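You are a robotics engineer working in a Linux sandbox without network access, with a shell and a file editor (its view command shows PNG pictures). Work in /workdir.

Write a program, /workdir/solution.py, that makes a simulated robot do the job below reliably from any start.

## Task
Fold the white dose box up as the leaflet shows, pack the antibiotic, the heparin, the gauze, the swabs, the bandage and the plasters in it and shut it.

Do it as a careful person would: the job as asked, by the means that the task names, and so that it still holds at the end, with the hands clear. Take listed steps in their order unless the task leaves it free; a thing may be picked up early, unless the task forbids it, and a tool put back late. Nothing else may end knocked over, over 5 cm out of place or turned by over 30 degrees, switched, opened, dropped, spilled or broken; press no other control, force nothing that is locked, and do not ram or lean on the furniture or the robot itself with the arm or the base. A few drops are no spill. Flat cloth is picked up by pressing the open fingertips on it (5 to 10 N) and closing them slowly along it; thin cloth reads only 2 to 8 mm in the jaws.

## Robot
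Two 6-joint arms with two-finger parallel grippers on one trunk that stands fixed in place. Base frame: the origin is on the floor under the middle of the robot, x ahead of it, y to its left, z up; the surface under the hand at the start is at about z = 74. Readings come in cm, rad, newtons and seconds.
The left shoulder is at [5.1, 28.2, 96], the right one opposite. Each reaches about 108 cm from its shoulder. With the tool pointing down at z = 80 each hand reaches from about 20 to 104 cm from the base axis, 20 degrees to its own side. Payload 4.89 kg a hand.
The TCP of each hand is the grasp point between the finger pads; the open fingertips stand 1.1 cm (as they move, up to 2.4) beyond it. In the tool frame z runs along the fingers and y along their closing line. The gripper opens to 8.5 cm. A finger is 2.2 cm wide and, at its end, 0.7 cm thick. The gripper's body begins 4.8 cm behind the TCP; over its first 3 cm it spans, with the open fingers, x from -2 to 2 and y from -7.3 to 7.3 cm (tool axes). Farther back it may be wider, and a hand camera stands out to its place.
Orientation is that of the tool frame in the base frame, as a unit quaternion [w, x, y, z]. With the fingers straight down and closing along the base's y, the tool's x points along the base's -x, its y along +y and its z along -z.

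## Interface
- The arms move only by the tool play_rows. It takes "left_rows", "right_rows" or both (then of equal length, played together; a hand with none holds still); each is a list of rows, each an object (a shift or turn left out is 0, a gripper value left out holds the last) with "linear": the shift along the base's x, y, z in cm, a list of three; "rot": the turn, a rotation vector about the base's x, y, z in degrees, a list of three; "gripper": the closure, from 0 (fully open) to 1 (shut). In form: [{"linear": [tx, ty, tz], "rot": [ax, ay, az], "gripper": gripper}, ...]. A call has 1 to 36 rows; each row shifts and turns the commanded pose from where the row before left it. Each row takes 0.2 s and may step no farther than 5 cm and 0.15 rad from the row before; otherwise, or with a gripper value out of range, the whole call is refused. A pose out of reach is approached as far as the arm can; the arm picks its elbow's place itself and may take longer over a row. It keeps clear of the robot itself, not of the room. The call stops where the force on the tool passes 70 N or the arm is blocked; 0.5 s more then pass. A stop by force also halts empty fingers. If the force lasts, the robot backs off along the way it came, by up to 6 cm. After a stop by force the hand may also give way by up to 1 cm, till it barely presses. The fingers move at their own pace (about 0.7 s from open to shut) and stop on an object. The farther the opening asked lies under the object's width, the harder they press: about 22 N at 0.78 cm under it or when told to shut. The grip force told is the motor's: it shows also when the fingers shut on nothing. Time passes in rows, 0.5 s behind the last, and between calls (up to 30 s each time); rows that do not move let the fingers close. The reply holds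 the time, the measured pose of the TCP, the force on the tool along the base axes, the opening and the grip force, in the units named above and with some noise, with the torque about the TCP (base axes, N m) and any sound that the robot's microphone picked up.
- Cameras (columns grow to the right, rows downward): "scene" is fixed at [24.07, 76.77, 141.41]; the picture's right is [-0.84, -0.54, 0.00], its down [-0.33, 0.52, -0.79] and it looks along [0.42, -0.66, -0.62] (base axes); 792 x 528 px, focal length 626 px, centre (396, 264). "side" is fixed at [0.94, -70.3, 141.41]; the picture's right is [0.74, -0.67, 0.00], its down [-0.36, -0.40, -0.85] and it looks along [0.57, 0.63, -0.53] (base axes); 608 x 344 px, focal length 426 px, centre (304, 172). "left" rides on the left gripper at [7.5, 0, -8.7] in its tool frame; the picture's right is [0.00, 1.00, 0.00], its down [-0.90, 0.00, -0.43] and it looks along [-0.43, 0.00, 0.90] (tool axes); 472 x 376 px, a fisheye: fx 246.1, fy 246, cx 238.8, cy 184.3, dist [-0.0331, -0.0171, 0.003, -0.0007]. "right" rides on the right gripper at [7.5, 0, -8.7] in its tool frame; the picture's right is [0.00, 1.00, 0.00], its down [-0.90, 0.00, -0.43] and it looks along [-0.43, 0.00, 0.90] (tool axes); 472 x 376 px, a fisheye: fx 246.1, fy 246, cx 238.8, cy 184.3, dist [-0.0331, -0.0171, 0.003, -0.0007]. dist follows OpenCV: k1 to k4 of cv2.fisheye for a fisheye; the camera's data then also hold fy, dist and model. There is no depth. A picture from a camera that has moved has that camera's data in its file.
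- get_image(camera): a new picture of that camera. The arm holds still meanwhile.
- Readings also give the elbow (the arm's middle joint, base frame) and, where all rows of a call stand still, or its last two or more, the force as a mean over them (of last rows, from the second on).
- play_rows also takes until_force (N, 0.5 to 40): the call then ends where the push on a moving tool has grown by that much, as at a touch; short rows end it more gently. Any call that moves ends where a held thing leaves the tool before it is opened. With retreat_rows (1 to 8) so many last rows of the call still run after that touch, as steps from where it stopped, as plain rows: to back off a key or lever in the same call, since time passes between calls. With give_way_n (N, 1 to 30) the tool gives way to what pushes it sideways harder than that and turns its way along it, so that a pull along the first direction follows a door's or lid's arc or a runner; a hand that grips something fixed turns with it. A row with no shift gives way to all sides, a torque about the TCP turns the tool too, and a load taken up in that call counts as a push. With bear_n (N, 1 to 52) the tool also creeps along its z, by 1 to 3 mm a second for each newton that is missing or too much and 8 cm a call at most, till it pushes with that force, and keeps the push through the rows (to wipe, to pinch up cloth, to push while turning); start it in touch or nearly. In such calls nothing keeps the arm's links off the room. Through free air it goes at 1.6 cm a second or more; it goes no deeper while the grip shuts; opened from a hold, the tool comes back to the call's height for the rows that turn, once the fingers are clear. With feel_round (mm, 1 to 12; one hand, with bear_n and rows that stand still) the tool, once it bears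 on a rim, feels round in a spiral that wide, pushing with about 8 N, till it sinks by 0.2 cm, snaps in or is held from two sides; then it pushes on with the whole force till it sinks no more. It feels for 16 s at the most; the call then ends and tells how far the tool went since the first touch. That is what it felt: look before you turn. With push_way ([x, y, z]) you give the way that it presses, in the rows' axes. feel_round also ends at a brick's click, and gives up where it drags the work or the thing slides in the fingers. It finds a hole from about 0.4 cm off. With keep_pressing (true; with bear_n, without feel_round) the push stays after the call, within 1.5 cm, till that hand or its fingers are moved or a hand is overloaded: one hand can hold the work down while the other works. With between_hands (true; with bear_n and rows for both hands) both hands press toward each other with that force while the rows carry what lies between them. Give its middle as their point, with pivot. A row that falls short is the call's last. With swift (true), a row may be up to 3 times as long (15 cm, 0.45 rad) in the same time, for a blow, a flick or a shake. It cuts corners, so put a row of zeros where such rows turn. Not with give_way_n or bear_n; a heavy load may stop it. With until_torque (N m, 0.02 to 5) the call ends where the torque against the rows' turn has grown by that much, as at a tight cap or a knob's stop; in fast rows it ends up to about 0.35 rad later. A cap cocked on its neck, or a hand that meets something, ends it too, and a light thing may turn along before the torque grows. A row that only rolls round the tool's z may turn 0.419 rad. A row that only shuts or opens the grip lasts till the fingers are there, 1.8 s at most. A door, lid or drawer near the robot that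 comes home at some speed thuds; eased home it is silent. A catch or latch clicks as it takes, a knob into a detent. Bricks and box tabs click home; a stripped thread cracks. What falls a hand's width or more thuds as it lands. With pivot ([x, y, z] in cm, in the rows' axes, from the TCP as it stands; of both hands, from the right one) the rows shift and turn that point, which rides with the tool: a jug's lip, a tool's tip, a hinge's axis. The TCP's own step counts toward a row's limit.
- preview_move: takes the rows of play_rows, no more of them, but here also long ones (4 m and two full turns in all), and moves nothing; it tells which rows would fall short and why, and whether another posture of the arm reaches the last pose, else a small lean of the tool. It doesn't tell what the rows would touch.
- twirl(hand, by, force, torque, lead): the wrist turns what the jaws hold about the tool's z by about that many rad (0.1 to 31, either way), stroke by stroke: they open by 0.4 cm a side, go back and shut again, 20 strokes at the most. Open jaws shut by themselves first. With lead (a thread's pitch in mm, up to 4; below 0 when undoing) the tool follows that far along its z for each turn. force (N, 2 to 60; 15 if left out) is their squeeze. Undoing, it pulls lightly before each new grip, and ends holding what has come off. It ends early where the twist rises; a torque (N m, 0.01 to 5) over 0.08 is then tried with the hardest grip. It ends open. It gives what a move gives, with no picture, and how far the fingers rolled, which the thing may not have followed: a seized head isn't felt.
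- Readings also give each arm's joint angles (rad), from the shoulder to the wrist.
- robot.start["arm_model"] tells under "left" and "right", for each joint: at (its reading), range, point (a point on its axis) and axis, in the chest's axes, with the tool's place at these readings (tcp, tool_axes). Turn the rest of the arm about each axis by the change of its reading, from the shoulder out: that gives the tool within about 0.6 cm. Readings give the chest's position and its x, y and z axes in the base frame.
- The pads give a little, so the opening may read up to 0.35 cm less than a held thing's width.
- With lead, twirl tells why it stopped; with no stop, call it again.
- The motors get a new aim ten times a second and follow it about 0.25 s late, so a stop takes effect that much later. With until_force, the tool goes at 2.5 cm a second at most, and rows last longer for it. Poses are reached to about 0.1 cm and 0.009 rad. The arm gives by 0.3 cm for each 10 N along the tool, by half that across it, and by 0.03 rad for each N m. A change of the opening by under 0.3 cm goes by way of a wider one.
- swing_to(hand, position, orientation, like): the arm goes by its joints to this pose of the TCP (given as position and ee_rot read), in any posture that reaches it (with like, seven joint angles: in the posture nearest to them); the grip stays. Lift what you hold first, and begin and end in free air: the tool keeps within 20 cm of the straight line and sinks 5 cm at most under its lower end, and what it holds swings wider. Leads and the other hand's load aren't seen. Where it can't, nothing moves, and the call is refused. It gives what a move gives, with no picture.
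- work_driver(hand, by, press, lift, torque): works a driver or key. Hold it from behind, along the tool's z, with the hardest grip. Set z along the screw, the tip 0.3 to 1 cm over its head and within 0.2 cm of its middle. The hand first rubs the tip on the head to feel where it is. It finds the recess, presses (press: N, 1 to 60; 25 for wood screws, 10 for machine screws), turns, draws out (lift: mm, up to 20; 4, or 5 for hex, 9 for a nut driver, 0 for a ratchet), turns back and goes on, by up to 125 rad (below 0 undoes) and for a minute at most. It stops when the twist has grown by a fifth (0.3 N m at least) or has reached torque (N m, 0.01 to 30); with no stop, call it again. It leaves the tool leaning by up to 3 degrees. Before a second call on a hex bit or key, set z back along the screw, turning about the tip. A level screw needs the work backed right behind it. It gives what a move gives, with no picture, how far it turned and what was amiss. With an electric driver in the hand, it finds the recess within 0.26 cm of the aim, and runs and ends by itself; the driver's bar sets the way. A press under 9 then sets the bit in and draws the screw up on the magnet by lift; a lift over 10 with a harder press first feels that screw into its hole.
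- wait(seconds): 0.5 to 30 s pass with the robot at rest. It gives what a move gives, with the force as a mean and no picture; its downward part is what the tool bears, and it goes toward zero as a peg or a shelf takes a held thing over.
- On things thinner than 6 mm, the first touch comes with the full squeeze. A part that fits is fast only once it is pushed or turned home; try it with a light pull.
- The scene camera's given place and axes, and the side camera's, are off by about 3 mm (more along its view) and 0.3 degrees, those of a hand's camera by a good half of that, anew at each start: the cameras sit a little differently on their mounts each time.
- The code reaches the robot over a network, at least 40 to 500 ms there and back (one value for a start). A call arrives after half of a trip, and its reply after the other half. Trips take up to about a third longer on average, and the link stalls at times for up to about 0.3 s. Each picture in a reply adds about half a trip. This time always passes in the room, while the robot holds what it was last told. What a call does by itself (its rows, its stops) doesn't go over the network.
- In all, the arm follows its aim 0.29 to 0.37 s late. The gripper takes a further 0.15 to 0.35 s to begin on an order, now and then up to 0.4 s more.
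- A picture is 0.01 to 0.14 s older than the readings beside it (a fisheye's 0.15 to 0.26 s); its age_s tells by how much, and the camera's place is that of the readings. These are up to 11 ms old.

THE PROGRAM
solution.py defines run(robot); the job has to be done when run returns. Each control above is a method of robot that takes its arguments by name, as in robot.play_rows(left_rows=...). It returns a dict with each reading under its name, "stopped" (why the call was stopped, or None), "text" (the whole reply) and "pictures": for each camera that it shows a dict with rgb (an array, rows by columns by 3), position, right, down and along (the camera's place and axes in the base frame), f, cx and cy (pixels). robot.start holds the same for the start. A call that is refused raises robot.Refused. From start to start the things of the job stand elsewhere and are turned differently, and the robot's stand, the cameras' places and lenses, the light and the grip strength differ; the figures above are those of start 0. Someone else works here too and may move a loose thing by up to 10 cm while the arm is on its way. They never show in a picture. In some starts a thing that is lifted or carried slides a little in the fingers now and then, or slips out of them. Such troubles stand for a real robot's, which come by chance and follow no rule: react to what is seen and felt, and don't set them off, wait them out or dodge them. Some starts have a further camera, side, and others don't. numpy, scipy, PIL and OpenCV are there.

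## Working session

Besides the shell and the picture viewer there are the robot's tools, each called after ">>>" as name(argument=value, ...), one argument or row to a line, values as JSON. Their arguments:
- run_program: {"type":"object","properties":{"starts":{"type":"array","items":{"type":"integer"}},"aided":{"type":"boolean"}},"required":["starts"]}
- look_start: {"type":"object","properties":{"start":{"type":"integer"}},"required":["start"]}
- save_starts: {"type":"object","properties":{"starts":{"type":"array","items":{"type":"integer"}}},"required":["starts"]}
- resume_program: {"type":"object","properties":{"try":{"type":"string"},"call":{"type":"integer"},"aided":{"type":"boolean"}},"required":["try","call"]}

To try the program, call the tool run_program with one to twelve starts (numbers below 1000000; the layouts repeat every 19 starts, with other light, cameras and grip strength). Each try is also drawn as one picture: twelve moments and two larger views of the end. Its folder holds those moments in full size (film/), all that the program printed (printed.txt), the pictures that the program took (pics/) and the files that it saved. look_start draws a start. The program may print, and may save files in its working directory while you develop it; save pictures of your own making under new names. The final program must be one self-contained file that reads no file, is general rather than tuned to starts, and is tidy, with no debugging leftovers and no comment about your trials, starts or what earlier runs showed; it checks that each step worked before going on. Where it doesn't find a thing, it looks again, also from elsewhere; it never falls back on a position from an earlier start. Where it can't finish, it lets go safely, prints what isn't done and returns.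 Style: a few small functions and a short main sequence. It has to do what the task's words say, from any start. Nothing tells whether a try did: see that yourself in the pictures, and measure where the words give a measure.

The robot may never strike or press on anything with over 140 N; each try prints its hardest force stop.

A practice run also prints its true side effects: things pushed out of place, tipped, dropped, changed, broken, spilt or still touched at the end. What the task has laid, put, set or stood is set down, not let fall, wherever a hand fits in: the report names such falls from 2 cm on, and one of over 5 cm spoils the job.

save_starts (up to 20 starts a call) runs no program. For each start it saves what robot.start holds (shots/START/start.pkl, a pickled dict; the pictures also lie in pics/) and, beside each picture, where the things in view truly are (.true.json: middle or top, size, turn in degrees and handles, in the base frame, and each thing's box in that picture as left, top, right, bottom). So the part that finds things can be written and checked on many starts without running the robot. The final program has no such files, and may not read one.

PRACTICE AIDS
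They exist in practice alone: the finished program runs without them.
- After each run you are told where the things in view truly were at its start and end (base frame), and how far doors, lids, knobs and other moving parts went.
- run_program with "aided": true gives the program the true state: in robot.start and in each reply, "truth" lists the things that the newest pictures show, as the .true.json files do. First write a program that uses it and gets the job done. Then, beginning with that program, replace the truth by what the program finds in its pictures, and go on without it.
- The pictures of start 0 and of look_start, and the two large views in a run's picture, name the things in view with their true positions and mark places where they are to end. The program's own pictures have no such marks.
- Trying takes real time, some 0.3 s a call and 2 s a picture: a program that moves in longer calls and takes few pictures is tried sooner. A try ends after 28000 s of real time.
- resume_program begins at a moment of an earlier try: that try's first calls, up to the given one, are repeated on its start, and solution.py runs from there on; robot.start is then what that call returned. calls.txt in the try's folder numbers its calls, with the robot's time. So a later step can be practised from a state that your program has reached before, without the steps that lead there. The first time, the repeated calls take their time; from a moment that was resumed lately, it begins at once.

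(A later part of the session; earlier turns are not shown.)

```bash
cd /workdir && cat src/c_bot.py src/d_room.py
```

```text
# ---------------------------------------------------------------- moving

UPRIGHT = Rot.identity()


def closure(opening):
    return float(np.clip(1 - opening / JAWS, 0, 1))


class Bot:
    """The two hands. A pose is the place of the shut fingers' end and their turn from straight down."""

    def __init__(self, robot):
        self.robot, self.state = robot, robot.start
        self.box, self.packs, self.leaflet, self.table = Frame(65, 0), {}, None, None
        self.aim, self.gains, self.mounts = {}, {}, {hand: np.zeros(6) for hand in HANDS}
        self.sounds = ''
        for hand in HANDS:
            self.sync(hand)

    def call(self, control, **arguments):
        self.state = getattr(self.robot, control)(**arguments)
        self.sounds += ''.join(line for line in self.state['text'].splitlines() if line.startswith('heard'))

    def sync(self, hand):
        """Take the measured pose for the one that the next row starts from."""
        w, x, y, z = self.state[hand + '_ee_rot']
        self.aim[hand] = (vec(*self.state[hand + '_position']), Rot.from_quat([x, y, z, w]))

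    def tip(self, hand):
        w, x, y, z = self.state[hand + '_ee_rot']
        return self.box.to_local(self.state[hand + '_position'] + Rot.from_quat([x, y, z, w]).apply(UP * TIP))

    def turn(self, hand):
        return self.box.turn.inv() * self.aim[hand][1] * DOWN.inv()

    def force(self, hand):
        return self.box.turn.inv().apply(self.state[hand + '_force'])

    def load(self, hand):
        return np.linalg.norm(self.force(hand))

    def opening(self, hand):
        return self.state[hand + '_opening']

    def path(self, hand, poses, step, frame):
        """The TCP's poses, one for each row, that take the fingers' end straight from pose to pose."""
        rows = [self.aim[hand]]
        for point, turn in poses:
            place, start = rows[-1]
            tip, goal = place + start.apply(UP * TIP), frame.to_base(point)
            swing = (frame.turn * turn * DOWN * start.inv()).as_rotvec()
            count = int(max(1, np.ceil(np.linalg.norm(goal - tip) / step), np.ceil(np.linalg.norm(swing) / 0.14)))
            for share in np.arange(1, count + 1) / count:
                now = Rot.from_rotvec(swing * share) * start
                rows.append((tip + (goal - tip) * share - now.apply(UP * TIP), now))
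        return rows[1:]

    def assume(self, hand, pose):
        """Let the next rows go on as if the hand had been sent to this pose."""
        self.aim[hand] = self.path(hand, [pose], 4, self.box)[-1]

    def row(self, hand, place, turn, grip):
        row = {'linear': (place - self.aim[hand][0]).tolist(),
               'rot': (turn * self.aim[hand][1].inv()).as_rotvec(degrees=True).tolist()}
        self.aim[hand] = (place, turn)
        return row if grip is None else {**row, 'gripper': float(grip)}

    def move_hands(self, poses, grip=None, step=4.0, frame=None, **options):
        """Move the hands through their poses, with one closure or one for each row. True if stopped."""
        paths = {hand: self.path(hand, poses[hand], step, frame or self.box) for hand in poses}
        count, grips = max(map(len, paths.values())), np.atleast_1d(grip)
        for first in range(0, count, 36):
            rows = {hand + '_rows': [self.row(hand, *path[min(k, len(path) - 1)], grips[min(k, len(grips) - 1)])
                                     for k in range(first, min(count, first + 36))] for hand, path in paths.items()}
            self.call('play_rows', **rows, **options)
            stopped = bool(self.state['stopped']) or 'out of reach' in self.state['text']
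            for hand in paths:
                if stopped or self.load(hand) < 2.5:
                    self.sync(hand)
            if stopped:
                break
        return stopped

    def move(self, hand, poses, grip=None, step=4.0, frame=None, **options):
        return self.move_hands({hand: poses}, grip, step, frame, **options)

    def bear(self, hand, force, way, rows, shift=np.zeros(3), **options):
        """Creep along a way till the hand pushes with that force. Later rows go on from where it got."""
        row = {'linear': self.box.turn.apply(shift / rows).tolist()}
        self.call('play_rows', **{hand + '_rows': [row] * rows}, bear_n=force,
                  push_way=self.box.turn.apply(way).tolist(), **options)

    def hold_down(self, hand, force):
        self.bear(hand, force, -UP, 8, keep_pressing=True)
        self.sync(hand)

    def rise(self, hand, height):
        """Go straight up; a hand that was pressing springs part of the way and needs a second move."""
        for _ in range(3):
            self.sync(hand)
            tip, turn = self.tip(hand), self.turn(hand)
            if tip[2] < height - 1:
                self.move(hand, [(tip + UP * min(2.5, height - tip[2]), turn), (vec(*tip[:2], height), turn)])

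    def wait(self, seconds):
        self.call('wait', seconds=seconds)

    def view(self, hand):
        picture = self.robot.get_image(camera=hand)['pictures'][hand]
        view = View(hand, picture, self.gains.get(hand), self.mounts[hand])
        self.gains[hand] = view.gains
        return view

    def look(self, eyes, frame=None, grip=1):
        """Pictures with each hand's camera at (u, v, height) and the hand turned by the fourth value."""
        poses = {hand: [(vec(u, v, height) + rz(turn).apply((EYE[0], 0, -EYE[1])), rz(turn))] * 3
                 for hand, (u, v, height, turn) in eyes.items()}
        self.move_hands(poses, grip, frame=frame)
        return [self.view(hand) for hand in eyes]

    def park(self, hand):
        self.rise(hand, 22)
        self.move(hand, [(vec(-4, 40 * HANDS[hand] - 8, 24), UPRIGHT)], grip=1)


def locate(bot, hand, marks, v, height=30):
    """Find the box anew by the marks, looking down on it, and from elsewhere if that fails."""
    bot.rise(hand, 12)
    for u, higher, turn in ((-5, 0, 0), (-2, 4, -40 * HANDS[hand]), (-9, 10, 0)):
        views = bot.look({hand: (u, v, height + higher, turn)})
        box, share = fit_frame(views, bot.box, marks)
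        if share < 0.45:
            box, share = fit_frame(views, search_frame(views, marks, bot.box, 14), marks)
        if share >= 0.45:
            bot.box = box
            return views[0]
    raise Failed('the box is not to be seen')


# ---------------------------------------------------------------- handling the packs

def hand_for(place):
    return 'left' if place.y > 0 else 'right'


def reach_of(hand, x, y):
    """The distance from the middle of the arm's range."""
    return np.hypot(x - 5, y - 40 * HANDS[hand])


def survey(bot, eyes):
    """Pictures of the table from these places (x, y, turn) of the left hand and their mirror images."""
    for hand in HANDS:
        bot.rise(hand, 21)
    return [view for x, y, turn in eyes
            for view in bot.look({hand: (x, y * side, 43, turn * side) for hand, side in HANDS.items()}, Frame())]


def find_packs(bot, names, views=()):
    """Note roughly where these packs lie, looking again from other places for those not seen."""
    for eyes in SURVEYS:
        views = views if views and eyes is SURVEYS[0] else survey(bot, eyes)
        found = {name: pack_in(views, Grid(30, 115, -75, 75, 0.25), name, 3.5) for name in names}
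        bot.packs.update({name: place for name, place in found.items() if place})
        names = [name for name in names if not found[name]]
        if not names:
            return
    raise Failed('not to be seen: ' + ', '.join(names))


def sight_pack(bot, name):
    """Bring a camera right over the pack to see just how it lies. Returns the hand."""
    for _ in range(5):
        place = bot.packs[name]
        hand = hand_for(place)
        turn = 70 * HANDS[hand]
        bot.rise(hand, 21)
        bot.move(hand, [(vec(min(place.x, bot.box.x + 8), place.y, 22), rz(turn / 2))], frame=Frame())
        views = []
        for back, inward, slack in ((0, 0, 0.8), (13, 0, 0.8), (6, 13, 3.5)):
            views += bot.look({hand: (min(place.x - back, 87), place.y - inward * HANDS[hand], 32, turn)}, Frame())
            seen = pack_in(views, Grid.around(place, 18, 0.1), name, slack)
            if seen:
                break
        if not seen:
            find_packs(bot, [name])
            continue
        bot.packs[name] = seen
        if np.hypot(seen.x - place.x, seen.y - place.y) < 2.5:
            return hand
    raise Failed(f'the {name} cannot be made out')


def footprint(name, place):
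    length, width, _ = PACKS[name][1]
    return ROOM.fill(place.to_base([(a * length / 2, b * width / 2, 0) for a, b in ((1, 1), (1, -1), (-1, -1), (-1, 1))]))


def clear_of_packs(bot, name):
    """A map of the distance to the nearest other pack."""
    return ROOM.distance(np.any([footprint(other, place) for other, place in bot.packs.items() if other != name], axis=0))


def grippable(bot, name, x, y, margin):
    """Where the pack, turned as it is, would be within reach, clear of the leaflet and open to the fingers."""
    place, others = bot.packs[name], clear_of_packs(bot, name)
    spots, across = np.stack([x, y], axis=-1), place.turn.apply(V)[:2] * (PACKS[name][1][1] / 2 + 1.2)
    return ((reach_of(hand_for(place), x, y) < 89 - 3 * margin)
            & (ROOM.distance(bot.leaflet)[ROOM.index(spots)] > 10.5 + margin)
            & (np.minimum(others[ROOM.index(spots + across)], others[ROOM.index(spots - across)]) > 1.2 + margin))


def free_spot(bot, name, room, sliding):
    """The nearest spot outside the room where the pack is easy to grip; if it slides, by a clear path."""
    start = bot.packs[name]
    side, others = HANDS[hand_for(start)], clear_of_packs(bot, name)
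    beyond = np.maximum(0, ROOM.y * side - (ROOM.y[bot.table] * side).max())
    good = ((ROOM.distance(room) > 5) & (others > 6) & grippable(bot, name, ROOM.x, ROOM.y, 1.5)
            & (ROOM.x >= ROOM.x[bot.table].min()) & (beyond < 7) & (ROOM.y * side > 0))
    cost = np.hypot(ROOM.x - start.x, ROOM.y - start.y) + 2 * beyond
    blocked = np.minimum(np.minimum(others, ROOM.distance(room)) + 1.5, ROOM.distance(bot.leaflet))
    for x, y in np.c_[ROOM.x[good], ROOM.y[good]][np.argsort(cost[good])]:
        way = blocked[ROOM.index(np.linspace((start.x, start.y), (x, y), 20))]
        if not sliding or way.min() >= min(5, way[0] - 0.3):
            return Frame(x, y, start.yaw)
    raise Failed(f'there is no free spot for the {name}')


def slide(bot, hand, name):
    """Draw a pack that cannot be gripped where it lies to a better spot, with a fingertip on its top."""
    start, spot = bot.packs[name], free_spot(bot, name, ROOM.fill(bot.box.to_base(BLANK)), True)
    lean, shift = rx(-15 * HANDS[hand]) * ry(-25), spot.origin - start.origin
    begin = vec(start.x, start.y, PACKS[name][1][2]) - lowest_corner(lean) - 0.7 * shift / np.linalg.norm(shift)
    bot.move(hand, [(begin + lean.apply(UP * 14), lean), (begin + UP * 1.2, lean)], 1, frame=Frame())
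    if bot.move(hand, [(begin - UP * 0.5, lean)], frame=Frame(), until_force=3):
        bot.bear(hand, 7, -UP, 4)
        bot.bear(hand, 7, -UP, min(36, int(np.linalg.norm(shift)) + 2), bot.box.turn.inv().apply(shift))
        bot.packs[name] = spot
    bot.rise(hand, 5)
    bot.move(hand, [(bot.tip(hand) + bot.turn(hand).apply(UP * 16), bot.turn(hand))])


def holds(bot, hand, name):
    return bot.state[hand + '_grasp_force'] > 2.5 and abs(bot.opening(hand) - PACKS[name][1][1]) < 0.6


def release(bot, hand, opening):
    bot.move(hand, [(bot.tip(hand), bot.turn(hand))] * 2, closure(opening))
    bot.rise(hand, 21)


def pick(bot, name):
    """Grip the pack lightly across its width and lift it a little. Returns the hand that holds it."""
    width = PACKS[name][1][1]
    for _ in range(9):
        hand = sight_pack(bot, name)
        place = bot.packs[name]
        if not grippable(bot, name, place.x, place.y, 0):
            slide(bot, hand, name)
            continue
        bot.move(hand, [(UP * 14, UPRIGHT), (UP * 3.4, UPRIGHT)], closure(width + 1.6), frame=place)
        if not bot.move(hand, [(UP * 0.25, UPRIGHT)], frame=place, until_force=5):
            bot.move(hand, [(UP * 0.25, UPRIGHT)] * 4, closure(width - 0.4), frame=place)
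            bot.move(hand, [(UP * 3.5, UPRIGHT)], step=1.5, frame=place)
            if holds(bot, hand, name):
                return hand
            bot.move(hand, [(UP * 0.5, UPRIGHT)], frame=place, until_force=4)
        release(bot, hand, bot.opening(hand) + 1.1)
    raise Failed(f'the {name} cannot be gripped')


def set_down(bot, hand, name, place, floor):
    """Lower the held pack till it bears and let go. False if it was lost or met no floor there."""
    bot.move(hand, [(UP * (floor + 3.2), UPRIGHT)], frame=place)
    touched = holds(bot, hand, name) and bot.move(hand, [(UP * (floor - 0.7), UPRIGHT)], step=0.4, frame=place, until_force=3)
    if not touched or not holds(bot, hand, name):
        return False
    release(bot, hand, bot.opening(hand) + 1.1)
    bot.packs[name] = place
    return True


# ---------------------------------------------------------------- making room

def carry_aside(bot, name, room):
    """Carry a pack low over the table to a spot outside the room."""
    hand = pick(bot, name)
    start = bot.packs[name]
    if not set_down(bot, hand, name, free_spot(bot, name, room, False), 0) and holds(bot, hand, name):
        bot.rise(hand, 3.5)
        set_down(bot, hand, name, start, 0)
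    bot.rise(hand, 21)


def find_leaflet(bot, views):
    """The cells taken by the leaflet, which stands beyond the blank, and those behind it."""
    known = ROOM.distance(ROOM.fill(bot.box.to_base(BLANK))) < 1.2
    for name, place in bot.packs.items():
        known |= ROOM.distance(footprint(name, place)) < 2
    white = np.any([whiteness(view, ROOM, 0) > 0 for view in views], axis=0)
    taken = white & ~bare_table(views) & ~known & (ROOM.x > bot.box.x + 8) & (np.abs(ROOM.y) < 50)
    return np.maximum.accumulate(cv2.morphologyEx(taken.astype(np.uint8), cv2.MORPH_OPEN, np.ones((3, 3))) > 0)


def between(start, end, share):
    return Frame(*(a + (b - a) * share for a, b in ((start.x, end.x), (start.y, end.y), (start.yaw, end.yaw))))


def needed_room(start, end):
    """The cells that the blank sweeps on its way, and those that the folding takes at its end."""
    swept = np.any([ROOM.fill(between(start, end, share).to_base(BLANK)) for share in np.linspace(0, 1, 8)], axis=0)
    return (ROOM.distance(swept) < 1) | ROOM.fill(end.to_base(WORK))


def in_the_way(bot, room):
    return [name for name, place in bot.packs.items() if (footprint(name, place) & room).any()]


def suits(bot, place):
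    """Whether both hands reach all of the box at this place, clear of the leaflet."""
    return (abs(place.yaw) < 3 and -1.5 < place.y < 13.5
            and reach_of('left', *place.to_base((18.3, 1, 0))[:2]) < 90.3
            and reach_of('right', *place.to_base((7.5, 3.3, 0))[:2]) < 88
            and not (ROOM.fill(place.to_base(WORK)) & bot.leaflet).any())


def work_place(bot):
    """Where to fold: square to the robot, near where the blank lies, with few packs in the way."""
    if suits(bot, bot.box):
        return bot.box
    middle, options = bot.box.moved(0, -8), []
    for y in range(0, 13, 2):
        place = next((Frame(x, y) for x in np.arange(middle.x, 48, -0.5) if suits(bot, Frame(x + 1, y))), None)
        if place:
            crowd = len(in_the_way(bot, needed_room(bot.box, place)))
            options.append((8 * crowd + 4 * (middle.x - place.x) + abs(y - 8 - middle.y) / 2, y, place))
    if not options:
        raise Failed('there is no room to fold in')
    return min(options)[2]


def drag_blank(bot, goal):
    """Press on the blank with a fingertip of each hand and slide it to the goal."""
    start = bot.box
    holds_at = {'left': (vec(3, 9, 0), rx(-10)), 'right': (vec(3, -24, 0), rx(10))}

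    def poses(shares, height):
        return {hand: [(between(start, goal, share).to_base(point) - UP * (TABLE - height) - lowest_corner(lean), lean)
                       for share in shares] for hand, (point, lean) in holds_at.items()}

    travel = np.linalg.norm(goal.to_base(BLANK) - start.to_base(BLANK), axis=1).max()
    for height in (14, 1.5):
        bot.move_hands(poses([0], height), 1, frame=Frame())
    bot.move_hands(poses([0], CARD + 0.3), frame=Frame())
    for shares in ([0] * 6, np.linspace(0, 1, min(36, int(travel) + 3))):
        bot.move_hands(poses(shares, CARD + 0.3), frame=Frame(), bear_n=14, push_way=[0, 0, -1])
    bot.box = goal
    for hand in HANDS:
        bot.rise(hand, 21)


def find_blank(bot):
    for eyes in SURVEYS:
        views = survey(bot, eyes)
        box, share = fit_frame(views, search_frame(views, FLAT_MARKS, bot.box, 40), FLAT_MARKS)
        if share > 0.6:
            bot.box = box
            return views
    raise Failed('the flat box is not to be seen')


def calibrate(bot):
    """Learn how the cameras sit on the hands from pictures of the blank with the hands turned."""
    find_blank(bot)
    views = [view for height, turn in ((38, -80), (30, 0), (38, 80))
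             for view in bot.look({'left': (-3, 9, height, turn), 'right': (-3, -25, height, turn)})]
    box, share = fit_frame(views, bot.box, FLAT_MARKS)
    if share > 0.6:
        for hand, change in fit_mounts(views, box).items():
            bot.mounts[hand] = bot.mounts[hand] + change


def make_room(bot):
    """Lay the blank square to the robot, with no pack where the fingers have to go."""
    for _ in range(10):
        views = find_blank(bot)
        find_packs(bot, list(PACKS), views)
        bot.leaflet = find_leaflet(bot, views)
        if bot.table is None:
            bot.table = ROOM.fill([place.origin for place in (*bot.packs.values(), bot.box.moved(-6, 0))])
        goal = work_place(bot)
        room = needed_room(bot.box, goal)
        crowd = in_the_way(bot, room)
        for name in sorted(crowd, key=lambda name: bot.packs[name].x):
            carry_aside(bot, name, room)
        if not crowd and goal is bot.box:
            return
        if not crowd:
            drag_blank(bot, goal)
    raise Failed('the blank does not come to lie clear')
```

```bash
cd /workdir && cat src/e_fold.py
```

```text
# ---------------------------------------------------------------- folding

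def lowest_corner(turn):
    """From the middle of the fingers' end to its lowest corner or edge."""
    axes = turn.apply([U, V])
    return -(np.clip(axes[:, 2] / 0.2, -1, 1) * PAD) @ axes


def touching(point, normal, turn):
    """The pose in which the leading corner of the fingers' end lies on a face at this point."""
    axes = turn.apply([U, V])
    return point + (np.clip(axes @ normal / 0.3, -1, 1) * PAD) @ axes, turn


def towards_lid(angle):
    return vec(0, -cs(angle)[0], cs(angle)[1])


def pin(bot, hand, v, find, turn=UPRIGHT, force=50):
    """Hold the box down with shut fingers that lean out of the other hand's way; then find it with that hand."""
    lean, way = rx(-35 * HANDS[hand]) * turn, [vec(0, v, 12), vec(0, v, 7)]
    if v < BACK[1]:
        way = [BACK + (BACK[1] - v) * towards_lid(angle) + UP for angle in (90, 65, 45, 25)]
    for _ in range(3):
        bot.rise(hand, 12)
        bot.move(hand, [(point, lean) for point in way], 1)
        if not bot.move(hand, [(vec(0, v, 1.1), lean)], until_force=6):
            bot.hold_down(hand, force)
        find()
        if np.hypot(*(bot.tip(hand)[:2] - (0, v))) < 1.5 and bot.load(hand) > force / 2:
            return
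    raise Failed('the box cannot be held down')


def pry(bot, hand, edge, out, length, turn, rock, angle, force):
    """Lift a flat panel's edge by friction, rocking the fingertip under it. True if it stays on the finger."""
    twist = np.cross(rock, out)[2]

    def pose(point, lean=6, yaw=3):
        tilt = rz(yaw * twist) * Rot.from_rotvec(np.cross(rock, UP) * lean, degrees=True)
        return point + tilt.apply(out * PAD[0] + rock * PAD[1]), tilt * turn

    beside = edge + out * 0.7 + UP * 0.4
    angles = vec(3.3, 6.5, 9.5, *np.arange(13.5, angle, 4)) * min(1, 5.4 / length)
    arc = [beside - out * length * (1 - c) + UP * (length * s + (0.2 if k < 3 else 0.5))
           for k, (c, s) in enumerate(map(cs, angles))]
    bot.move(hand, [pose(beside + UP * height) for height in (7.6, 1.6, 0)], 1)
    bot.bear(hand, 5, -UP, 5)
    if bot.force(hand)[2] < 2 and bot.tip(hand)[2] < -0.2:
        bot.sync(hand)
        bot.move(hand, [pose(beside - UP * 0.35)])
    bot.bear(hand, force, -out, 9)
    bot.assume(hand, pose(beside))
    bot.move(hand, [pose(point) for point in arc[:3]] + [pose(arc[2], -28)] + [pose(point, -28, -3) for point in arc[2:]])
    bot.sync(hand)
    bot.assume(hand, (bot.tip(hand) - GIVE * bot.force(hand), bot.turn(hand)))
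    return bot.force(hand) @ out > 1.5


def has_left(bot, hand, middle, along):
    """Whether the table shows past this spot, so that the panel that lay there has gone up."""
    eye = (0, middle[1] + HANDS[hand] * 9, 30, -90 * HANDS[hand])
    return table_shows(bot.look({hand: eye})[0], bot.box, [middle + along * share for share in np.linspace(-1, 1, 21)])


def crease(bot, hand, hinge, out, length, turn, rock, most):
    """Raise a flat panel and bend it so far past upright that it springs back to about upright."""
    lean = Rot.from_rotvec(np.cross(rock, UP) * -28, degrees=True) * turn
    radius = length - 1.3
    for force in (16, 18, 20, 22, 20, 18):
        if pry(bot, hand, hinge + out * length, out, length, turn, rock, 47, force):
            axis = hinge + UP * CARD / 2
            rising = [(axis + out * (length * cs(a)[0] + PAD[0]) + UP * (radius - lower), lean)
                      for a, lower in ((62, 0.3), (72, 0.2), (81, 0.1), (90, 0))]
            over = [touching(axis + radius * (out * c + UP * s) + CARD / 2 * (out * s - UP * c), out * s - UP * c, lean)
                    for c, s in map(cs, np.linspace(100, most, 9))]
            bot.move(hand, rising + over, step=1.5)
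            bot.wait(5 if length > 5 else 3)
            bot.move(hand, over[::-3] + [(axis + out * 3.5 + UP * height, lean) for height in (radius, 9)])
        else:
            bot.move(hand, [(bot.tip(hand) + UP * 3 + out, lean)])
        if has_left(bot, hand, hinge + (out + UP) * 0.6 * length, np.cross(out, UP) * 3):
            return
    raise Failed('a panel does not come up')


def fold_sides(bot):
    def find():
        locate(bot, 'left', END_MARKS, 4)

    for _ in range(3):
        bot.park('left')
        place = bot.box
        pin(bot, 'right', -1, find)
        if np.abs(bot.box.to_base(BLANK) - place.to_base(BLANK)).max() < 1.5:
            break
        make_room(bot)
    else:
        raise Failed('the blank does not stay in its place')
    for side in (1, -1):
        crease(bot, 'left', vec(side * 11.15, 1, 0), U * side, 5.35, UPRIGHT, V, 148)
        find()


def fold_ear(bot, hand, side):
    """Sweep an ear round with one open finger, then pinch it against its side wall to set the crease."""
    end, wide, narrow = HANDS[hand], 5.0, 1.9
    turn, corner = rx(-15 * end) * rz(-90 * end), vec(side * 11.15, end * 9.35, 0)
    sweep = [corner + vec(side * (wide / 2 + 0.35 - 4 * cs(a)[1]), end * 4 * cs(a)[0], np.interp(a, (-45, 100), (2, 3)))
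             for a in np.linspace(-45, 135, 14)]
    pinched = corner + vec(side * (CARD - narrow) / 2, -end * 3.8, 3)
    bot.move(hand, [(point, turn) for point in (sweep[0] + UP * 8, sweep[0], *sweep)], closure(wide))
    bot.move(hand, [(point, turn) for point in (*np.linspace(sweep[-1], pinched, 7)[1:], *[pinched] * 5)],
             [closure(opening) for opening in np.linspace(wide, narrow, 7)[1:]])
    bot.rise(hand, 11)


def fold_ears(bot, hand, find):
    """Fold in both ears at this hand's end of the box."""
    for side in (-1, 1):
        for _ in range(3):
            fold_ear(bot, hand, side)
            folded = has_left(bot, hand, vec(side * 11.3, HANDS[hand] * 12.3, 3.3), V)
            find()
            if folded:
                break
        else:
            raise Failed('an ear does not stay folded in')


def fold_front_ears(bot):
    def find():
        locate(bot, 'left', END_MARKS, 4)

    bot.park('left')
    pin(bot, 'right', -5, find, force=45)
    fold_ears(bot, 'left', find)


def on_front(wall, top, inner, along):
    """The point so far along the inner wall, for these angles of the front's three creases."""
    links = ((5.3, wall), (0.7, wall + top), (along, wall + top + inner))
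    return vec(0, 9.65, CARD / 2) + sum(length * vec(0, *cs(angle)) for length, angle in links)


def behind_front(wall, over):
    """The pose that pushes the front wall, at this angle, just under its top."""
    return vec(0, 9.65, CARD / 2) + 5.95 * vec(0, *cs(wall)) + rx(-20).apply((0, 1.25, -over)), rx(-20) * rz(-90)


def curl_inner_wall(bot, force):
    """Pry the inner wall up and bend it past upright while the front wall still lies flat. False if it slips off."""
    def at_edge(top, inner, lean, over):
        turn = rx(lean) * rz(-90)
        return on_front(0, top, inner, 5.2) + turn.apply((-0.9 - 0.15 * cs(top + inner - lean)[1], 0, -over)), turn

    keys = np.array([(3, 22, 10, 1.2), (12, 45, 20, 1.3), (15, 75, 32, 1.8), (17, 103, 34, 2.4)])
    curl = [at_edge(*key) for a, b in zip(keys, keys[1:]) for key in np.linspace(a, b, 4)[:3]] + [at_edge(*keys[-1])] * 5
    if not pry(bot, 'left', V * 20.85, V, 5.3, rz(-90), -U, 54, force):
        bot.move('left', [(bot.tip('left') + UP * 2 + V * 3, rz(-90))])
        return False
    bot.move('left', [(vec(0, 22, 4), rz(-90)), (vec(0, 22.5, 1.5), rz(-90)), (curl[0][0] + V * 0.8, curl[0][1])], step=1.5)
    bot.bear('left', 6, -V, 7)
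    bot.assume('left', curl[0])
    bot.move('left', curl, step=1.5)
    bot.move('left', [(vec(0, 18.5, 4), rx(15) * rz(-90)), (vec(0, 20.5, 5), rz(-90)), (vec(0, 20, 8), rx(-10) * rz(-60))], step=2)
    return True


def raise_front_wall(bot):
    """Lift the front wall by the inner wall to break its crease, then push it upright. False if not gripped."""
    def holding(wall, inner, along=2.0):
        return on_front(wall, 5, inner, along), rx(wall + inner - 85)

    bot.move('left', [holding(0, 57, 8), holding(0, 57)], closure(3.5), step=2)
    bot.move('left', [holding(0, 57)] * 3, 1)
    if not 0.1 < bot.opening('left') < 0.7:
        bot.move('left', [holding(0, 57, 2), holding(0, 57, 8), (vec(0, 21, 9), rz(-90))], closure(3.5), step=2)
        return False
    bot.move('left', [holding(wall, 57 - wall / 5) for wall in (7, 14, 21, 28, 35, 42, 49, 55, 55, 55)]
             + [holding(wall, 55) for wall in (45, 37, 30)], step=2)
    bot.move('left', [holding(30, 55)] * 4 + [holding(30, 55, 7)], closure(3.5), step=2)
    turn = behind_front(30, 1)[1]
    bot.move('left', [(vec(0, 20, 10), turn), (vec(0, 17.5, 1.5), turn)], 1, step=2)
    bot.move('left', [behind_front(wall, np.interp(wall, (70, 88), (1, 0.6))) for wall in (30, 40, 50, 60, 70, 80, 88, 88)], step=1)
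    return True


def roll_inner_wall(bot):
    """Roll the inner wall in over the ears, push it against the front wall and hold it there."""
    def pressing(wall, top, inner, along, lean):
        turn = rx(lean) * rz(-90)
        across, normal = turn.apply(-U), vec(0, cs(wall + top + inner)[1], -cs(wall + top + inner)[0])
        return on_front(wall, top, inner, along) - 0.05 * normal + PAD[0] * across * np.clip(normal @ across / 0.15, -1, 1), turn

    bot.move('left', [pressing(*key) for key in ((88, 8, 55, 0, -20), (88, 8, 57, 0.6, -10), (88, 8, 58, 1.4, 0),
                                                 (88, 9, 60, 2.6, 5), (88, 10, 64, 4.1, 10))], step=1)
    bot.move('left', [pressing(*key) for key in ((88, 12, 75, 4.1, 10), (88, 13, 85, 4.1, 10), (89, 16, 92, 3.6, 10),
                                                 (89, 22, 98, 3.2, 10))], until_force=25)
    for force in (10, 16, 24, 24, 30, 30):
        bot.bear('left', force, vec(0, 0.3, -0.95), 12)
        if bot.tip('left')[2] < 1.7:
            break
    else:
        raise Failed('the inner wall does not pass the ears')
    bot.bear('left', 12, V, 8, UP * (1.4 - bot.tip('left')[2]))
    bot.bear('left', 18, V, 8)
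    bot.bear('left', 16, V, 5, UP * (0.9 - bot.tip('left')[2]))
    bot.hold_down('left', 25)


def seat_tabs(bot):
    """Press on the wall's top with the free hand till the tabs click into their slots."""
    turn, bot.sounds = rz(15) * ry(-48), ''
    for v in (8.8, 8.5, 9.1, 8.7):
        locate(bot, 'right', LID_MARKS, -24)
        top = vec(-9.5, v, 6.1) - lowest_corner(turn)
        way = [(vec(-13, 0, 10), turn), (top + vec(-4, 0, 2), turn), (top + vec(-1, 0, 1.2), turn), (top + UP * 0.5, turn)]
        bot.move('right', way, 1)
        for force in (8, 16, 26, 36, 44):
            bot.bear('right', force, -UP, 7)
            if bot.sounds.count('click') >= 2:
                break
        bot.rise('right', 9)
        bot.move('right', way[1::-1])
        if bot.sounds.count('click') >= 2:
            return
    raise Failed('the tabs do not click into their slots')


def fold_front(bot):
    for force in (16, 17, 18, 20, 22, 18):
        if curl_inner_wall(bot, force) and raise_front_wall(bot):
            break
    else:
        raise Failed('the inner wall does not come up')
    roll_inner_wall(bot)
    seat_tabs(bot)
    bot.move('right', [(vec(0, -22, 16), UPRIGHT)])
    bot.move('left', [(bot.tip('left') + vec(0, -0.5, 1), bot.turn('left')), (bot.tip('left') + vec(0, -2, 12), rz(-90))])


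def fold_back_ears(bot):
    def find():
        locate(bot, 'right', LID_MARKS, -24)

    locate(bot, 'left', RIM_MARKS, 0)
    pin(bot, 'left', 2, find, rz(90), 45)
    fold_ears(bot, 'right', find)


def raise_back_wall(bot):
    """Pry the lid up by its flap and push it over till the back wall stands. Let go, it leans back again."""
    def behind(angle, deeper, lean):
        return BACK + (radius - deeper) * towards_lid(angle) - rx(lean).apply(V * PAD[0]), rx(lean) * turn

    keys = [(8.5, 0.15, 20), (8.5, 0.5, 36), (8.7, 1.6, 48), (16, 1.6, 54), (23, 1.4, 58), (32, 1.4, 60), (42, 1.6, 60),
            (54, 8, 58), (66, 11, 57), (80, 11, 56), (93, 11, 55)]
    for force in (10, 12, 14, 16, 12):
        bot.move('right', [(vec(0, -40, 12), rz(90))])
        pry(bot, 'right', V * -38, -V, 20, rz(90), -U, 47, force)
        radius, turn = np.hypot(*(bot.tip('right') + V * PAD[0] - BACK)[1:]), bot.turn('right')
        for key in keys:
            bot.move('right', [behind(*key)], step=1.5)
        bot.wait(2)
        bot.move('right', [behind(*key) for key in keys[:6:-1]] + [behind(36, -8, 50), (vec(0, -44, 20), rz(90))], step=3)
        if has_left(bot, 'right', vec(0, -34.5, CARD), U * 5):
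            return
        locate(bot, 'right', LID_MARKS, -24)
    raise Failed('the back wall does not come up')


def crease_lid(bot):
    """Turn in the lid's wings and flap, with the lid pressed back on the table."""
    def pin_lid(v, marks):
        bot.move('right', [(vec(0, -48, 22), UPRIGHT)])
        pin(bot, 'left', v, lambda: locate(bot, 'right', marks, -35, 26))

    pin_lid(-26, LID_MARKS)
    crease(bot, 'right', vec(10.75, -26, 0), U, 4.55, UPRIGHT, -V, 172)
    locate(bot, 'right', LID_MARKS[LID_MARKS[:, 0, 0] < 10.5], -35, 26)
    crease(bot, 'right', vec(-10.75, -26, 0), -U, 4.55, UPRIGHT, -V, 172)
    pin_lid(-19, FLAP_MARKS)
    crease(bot, 'right', V * -33.25, -V, 4.75, rz(90), -U, 136)
    bot.move('left', [(BACK + 9.35 * towards_lid(angle) + UP, bot.turn('left')) for angle in (10, 25, 45, 65, 90)], step=1.5)
    bot.park('right')
```

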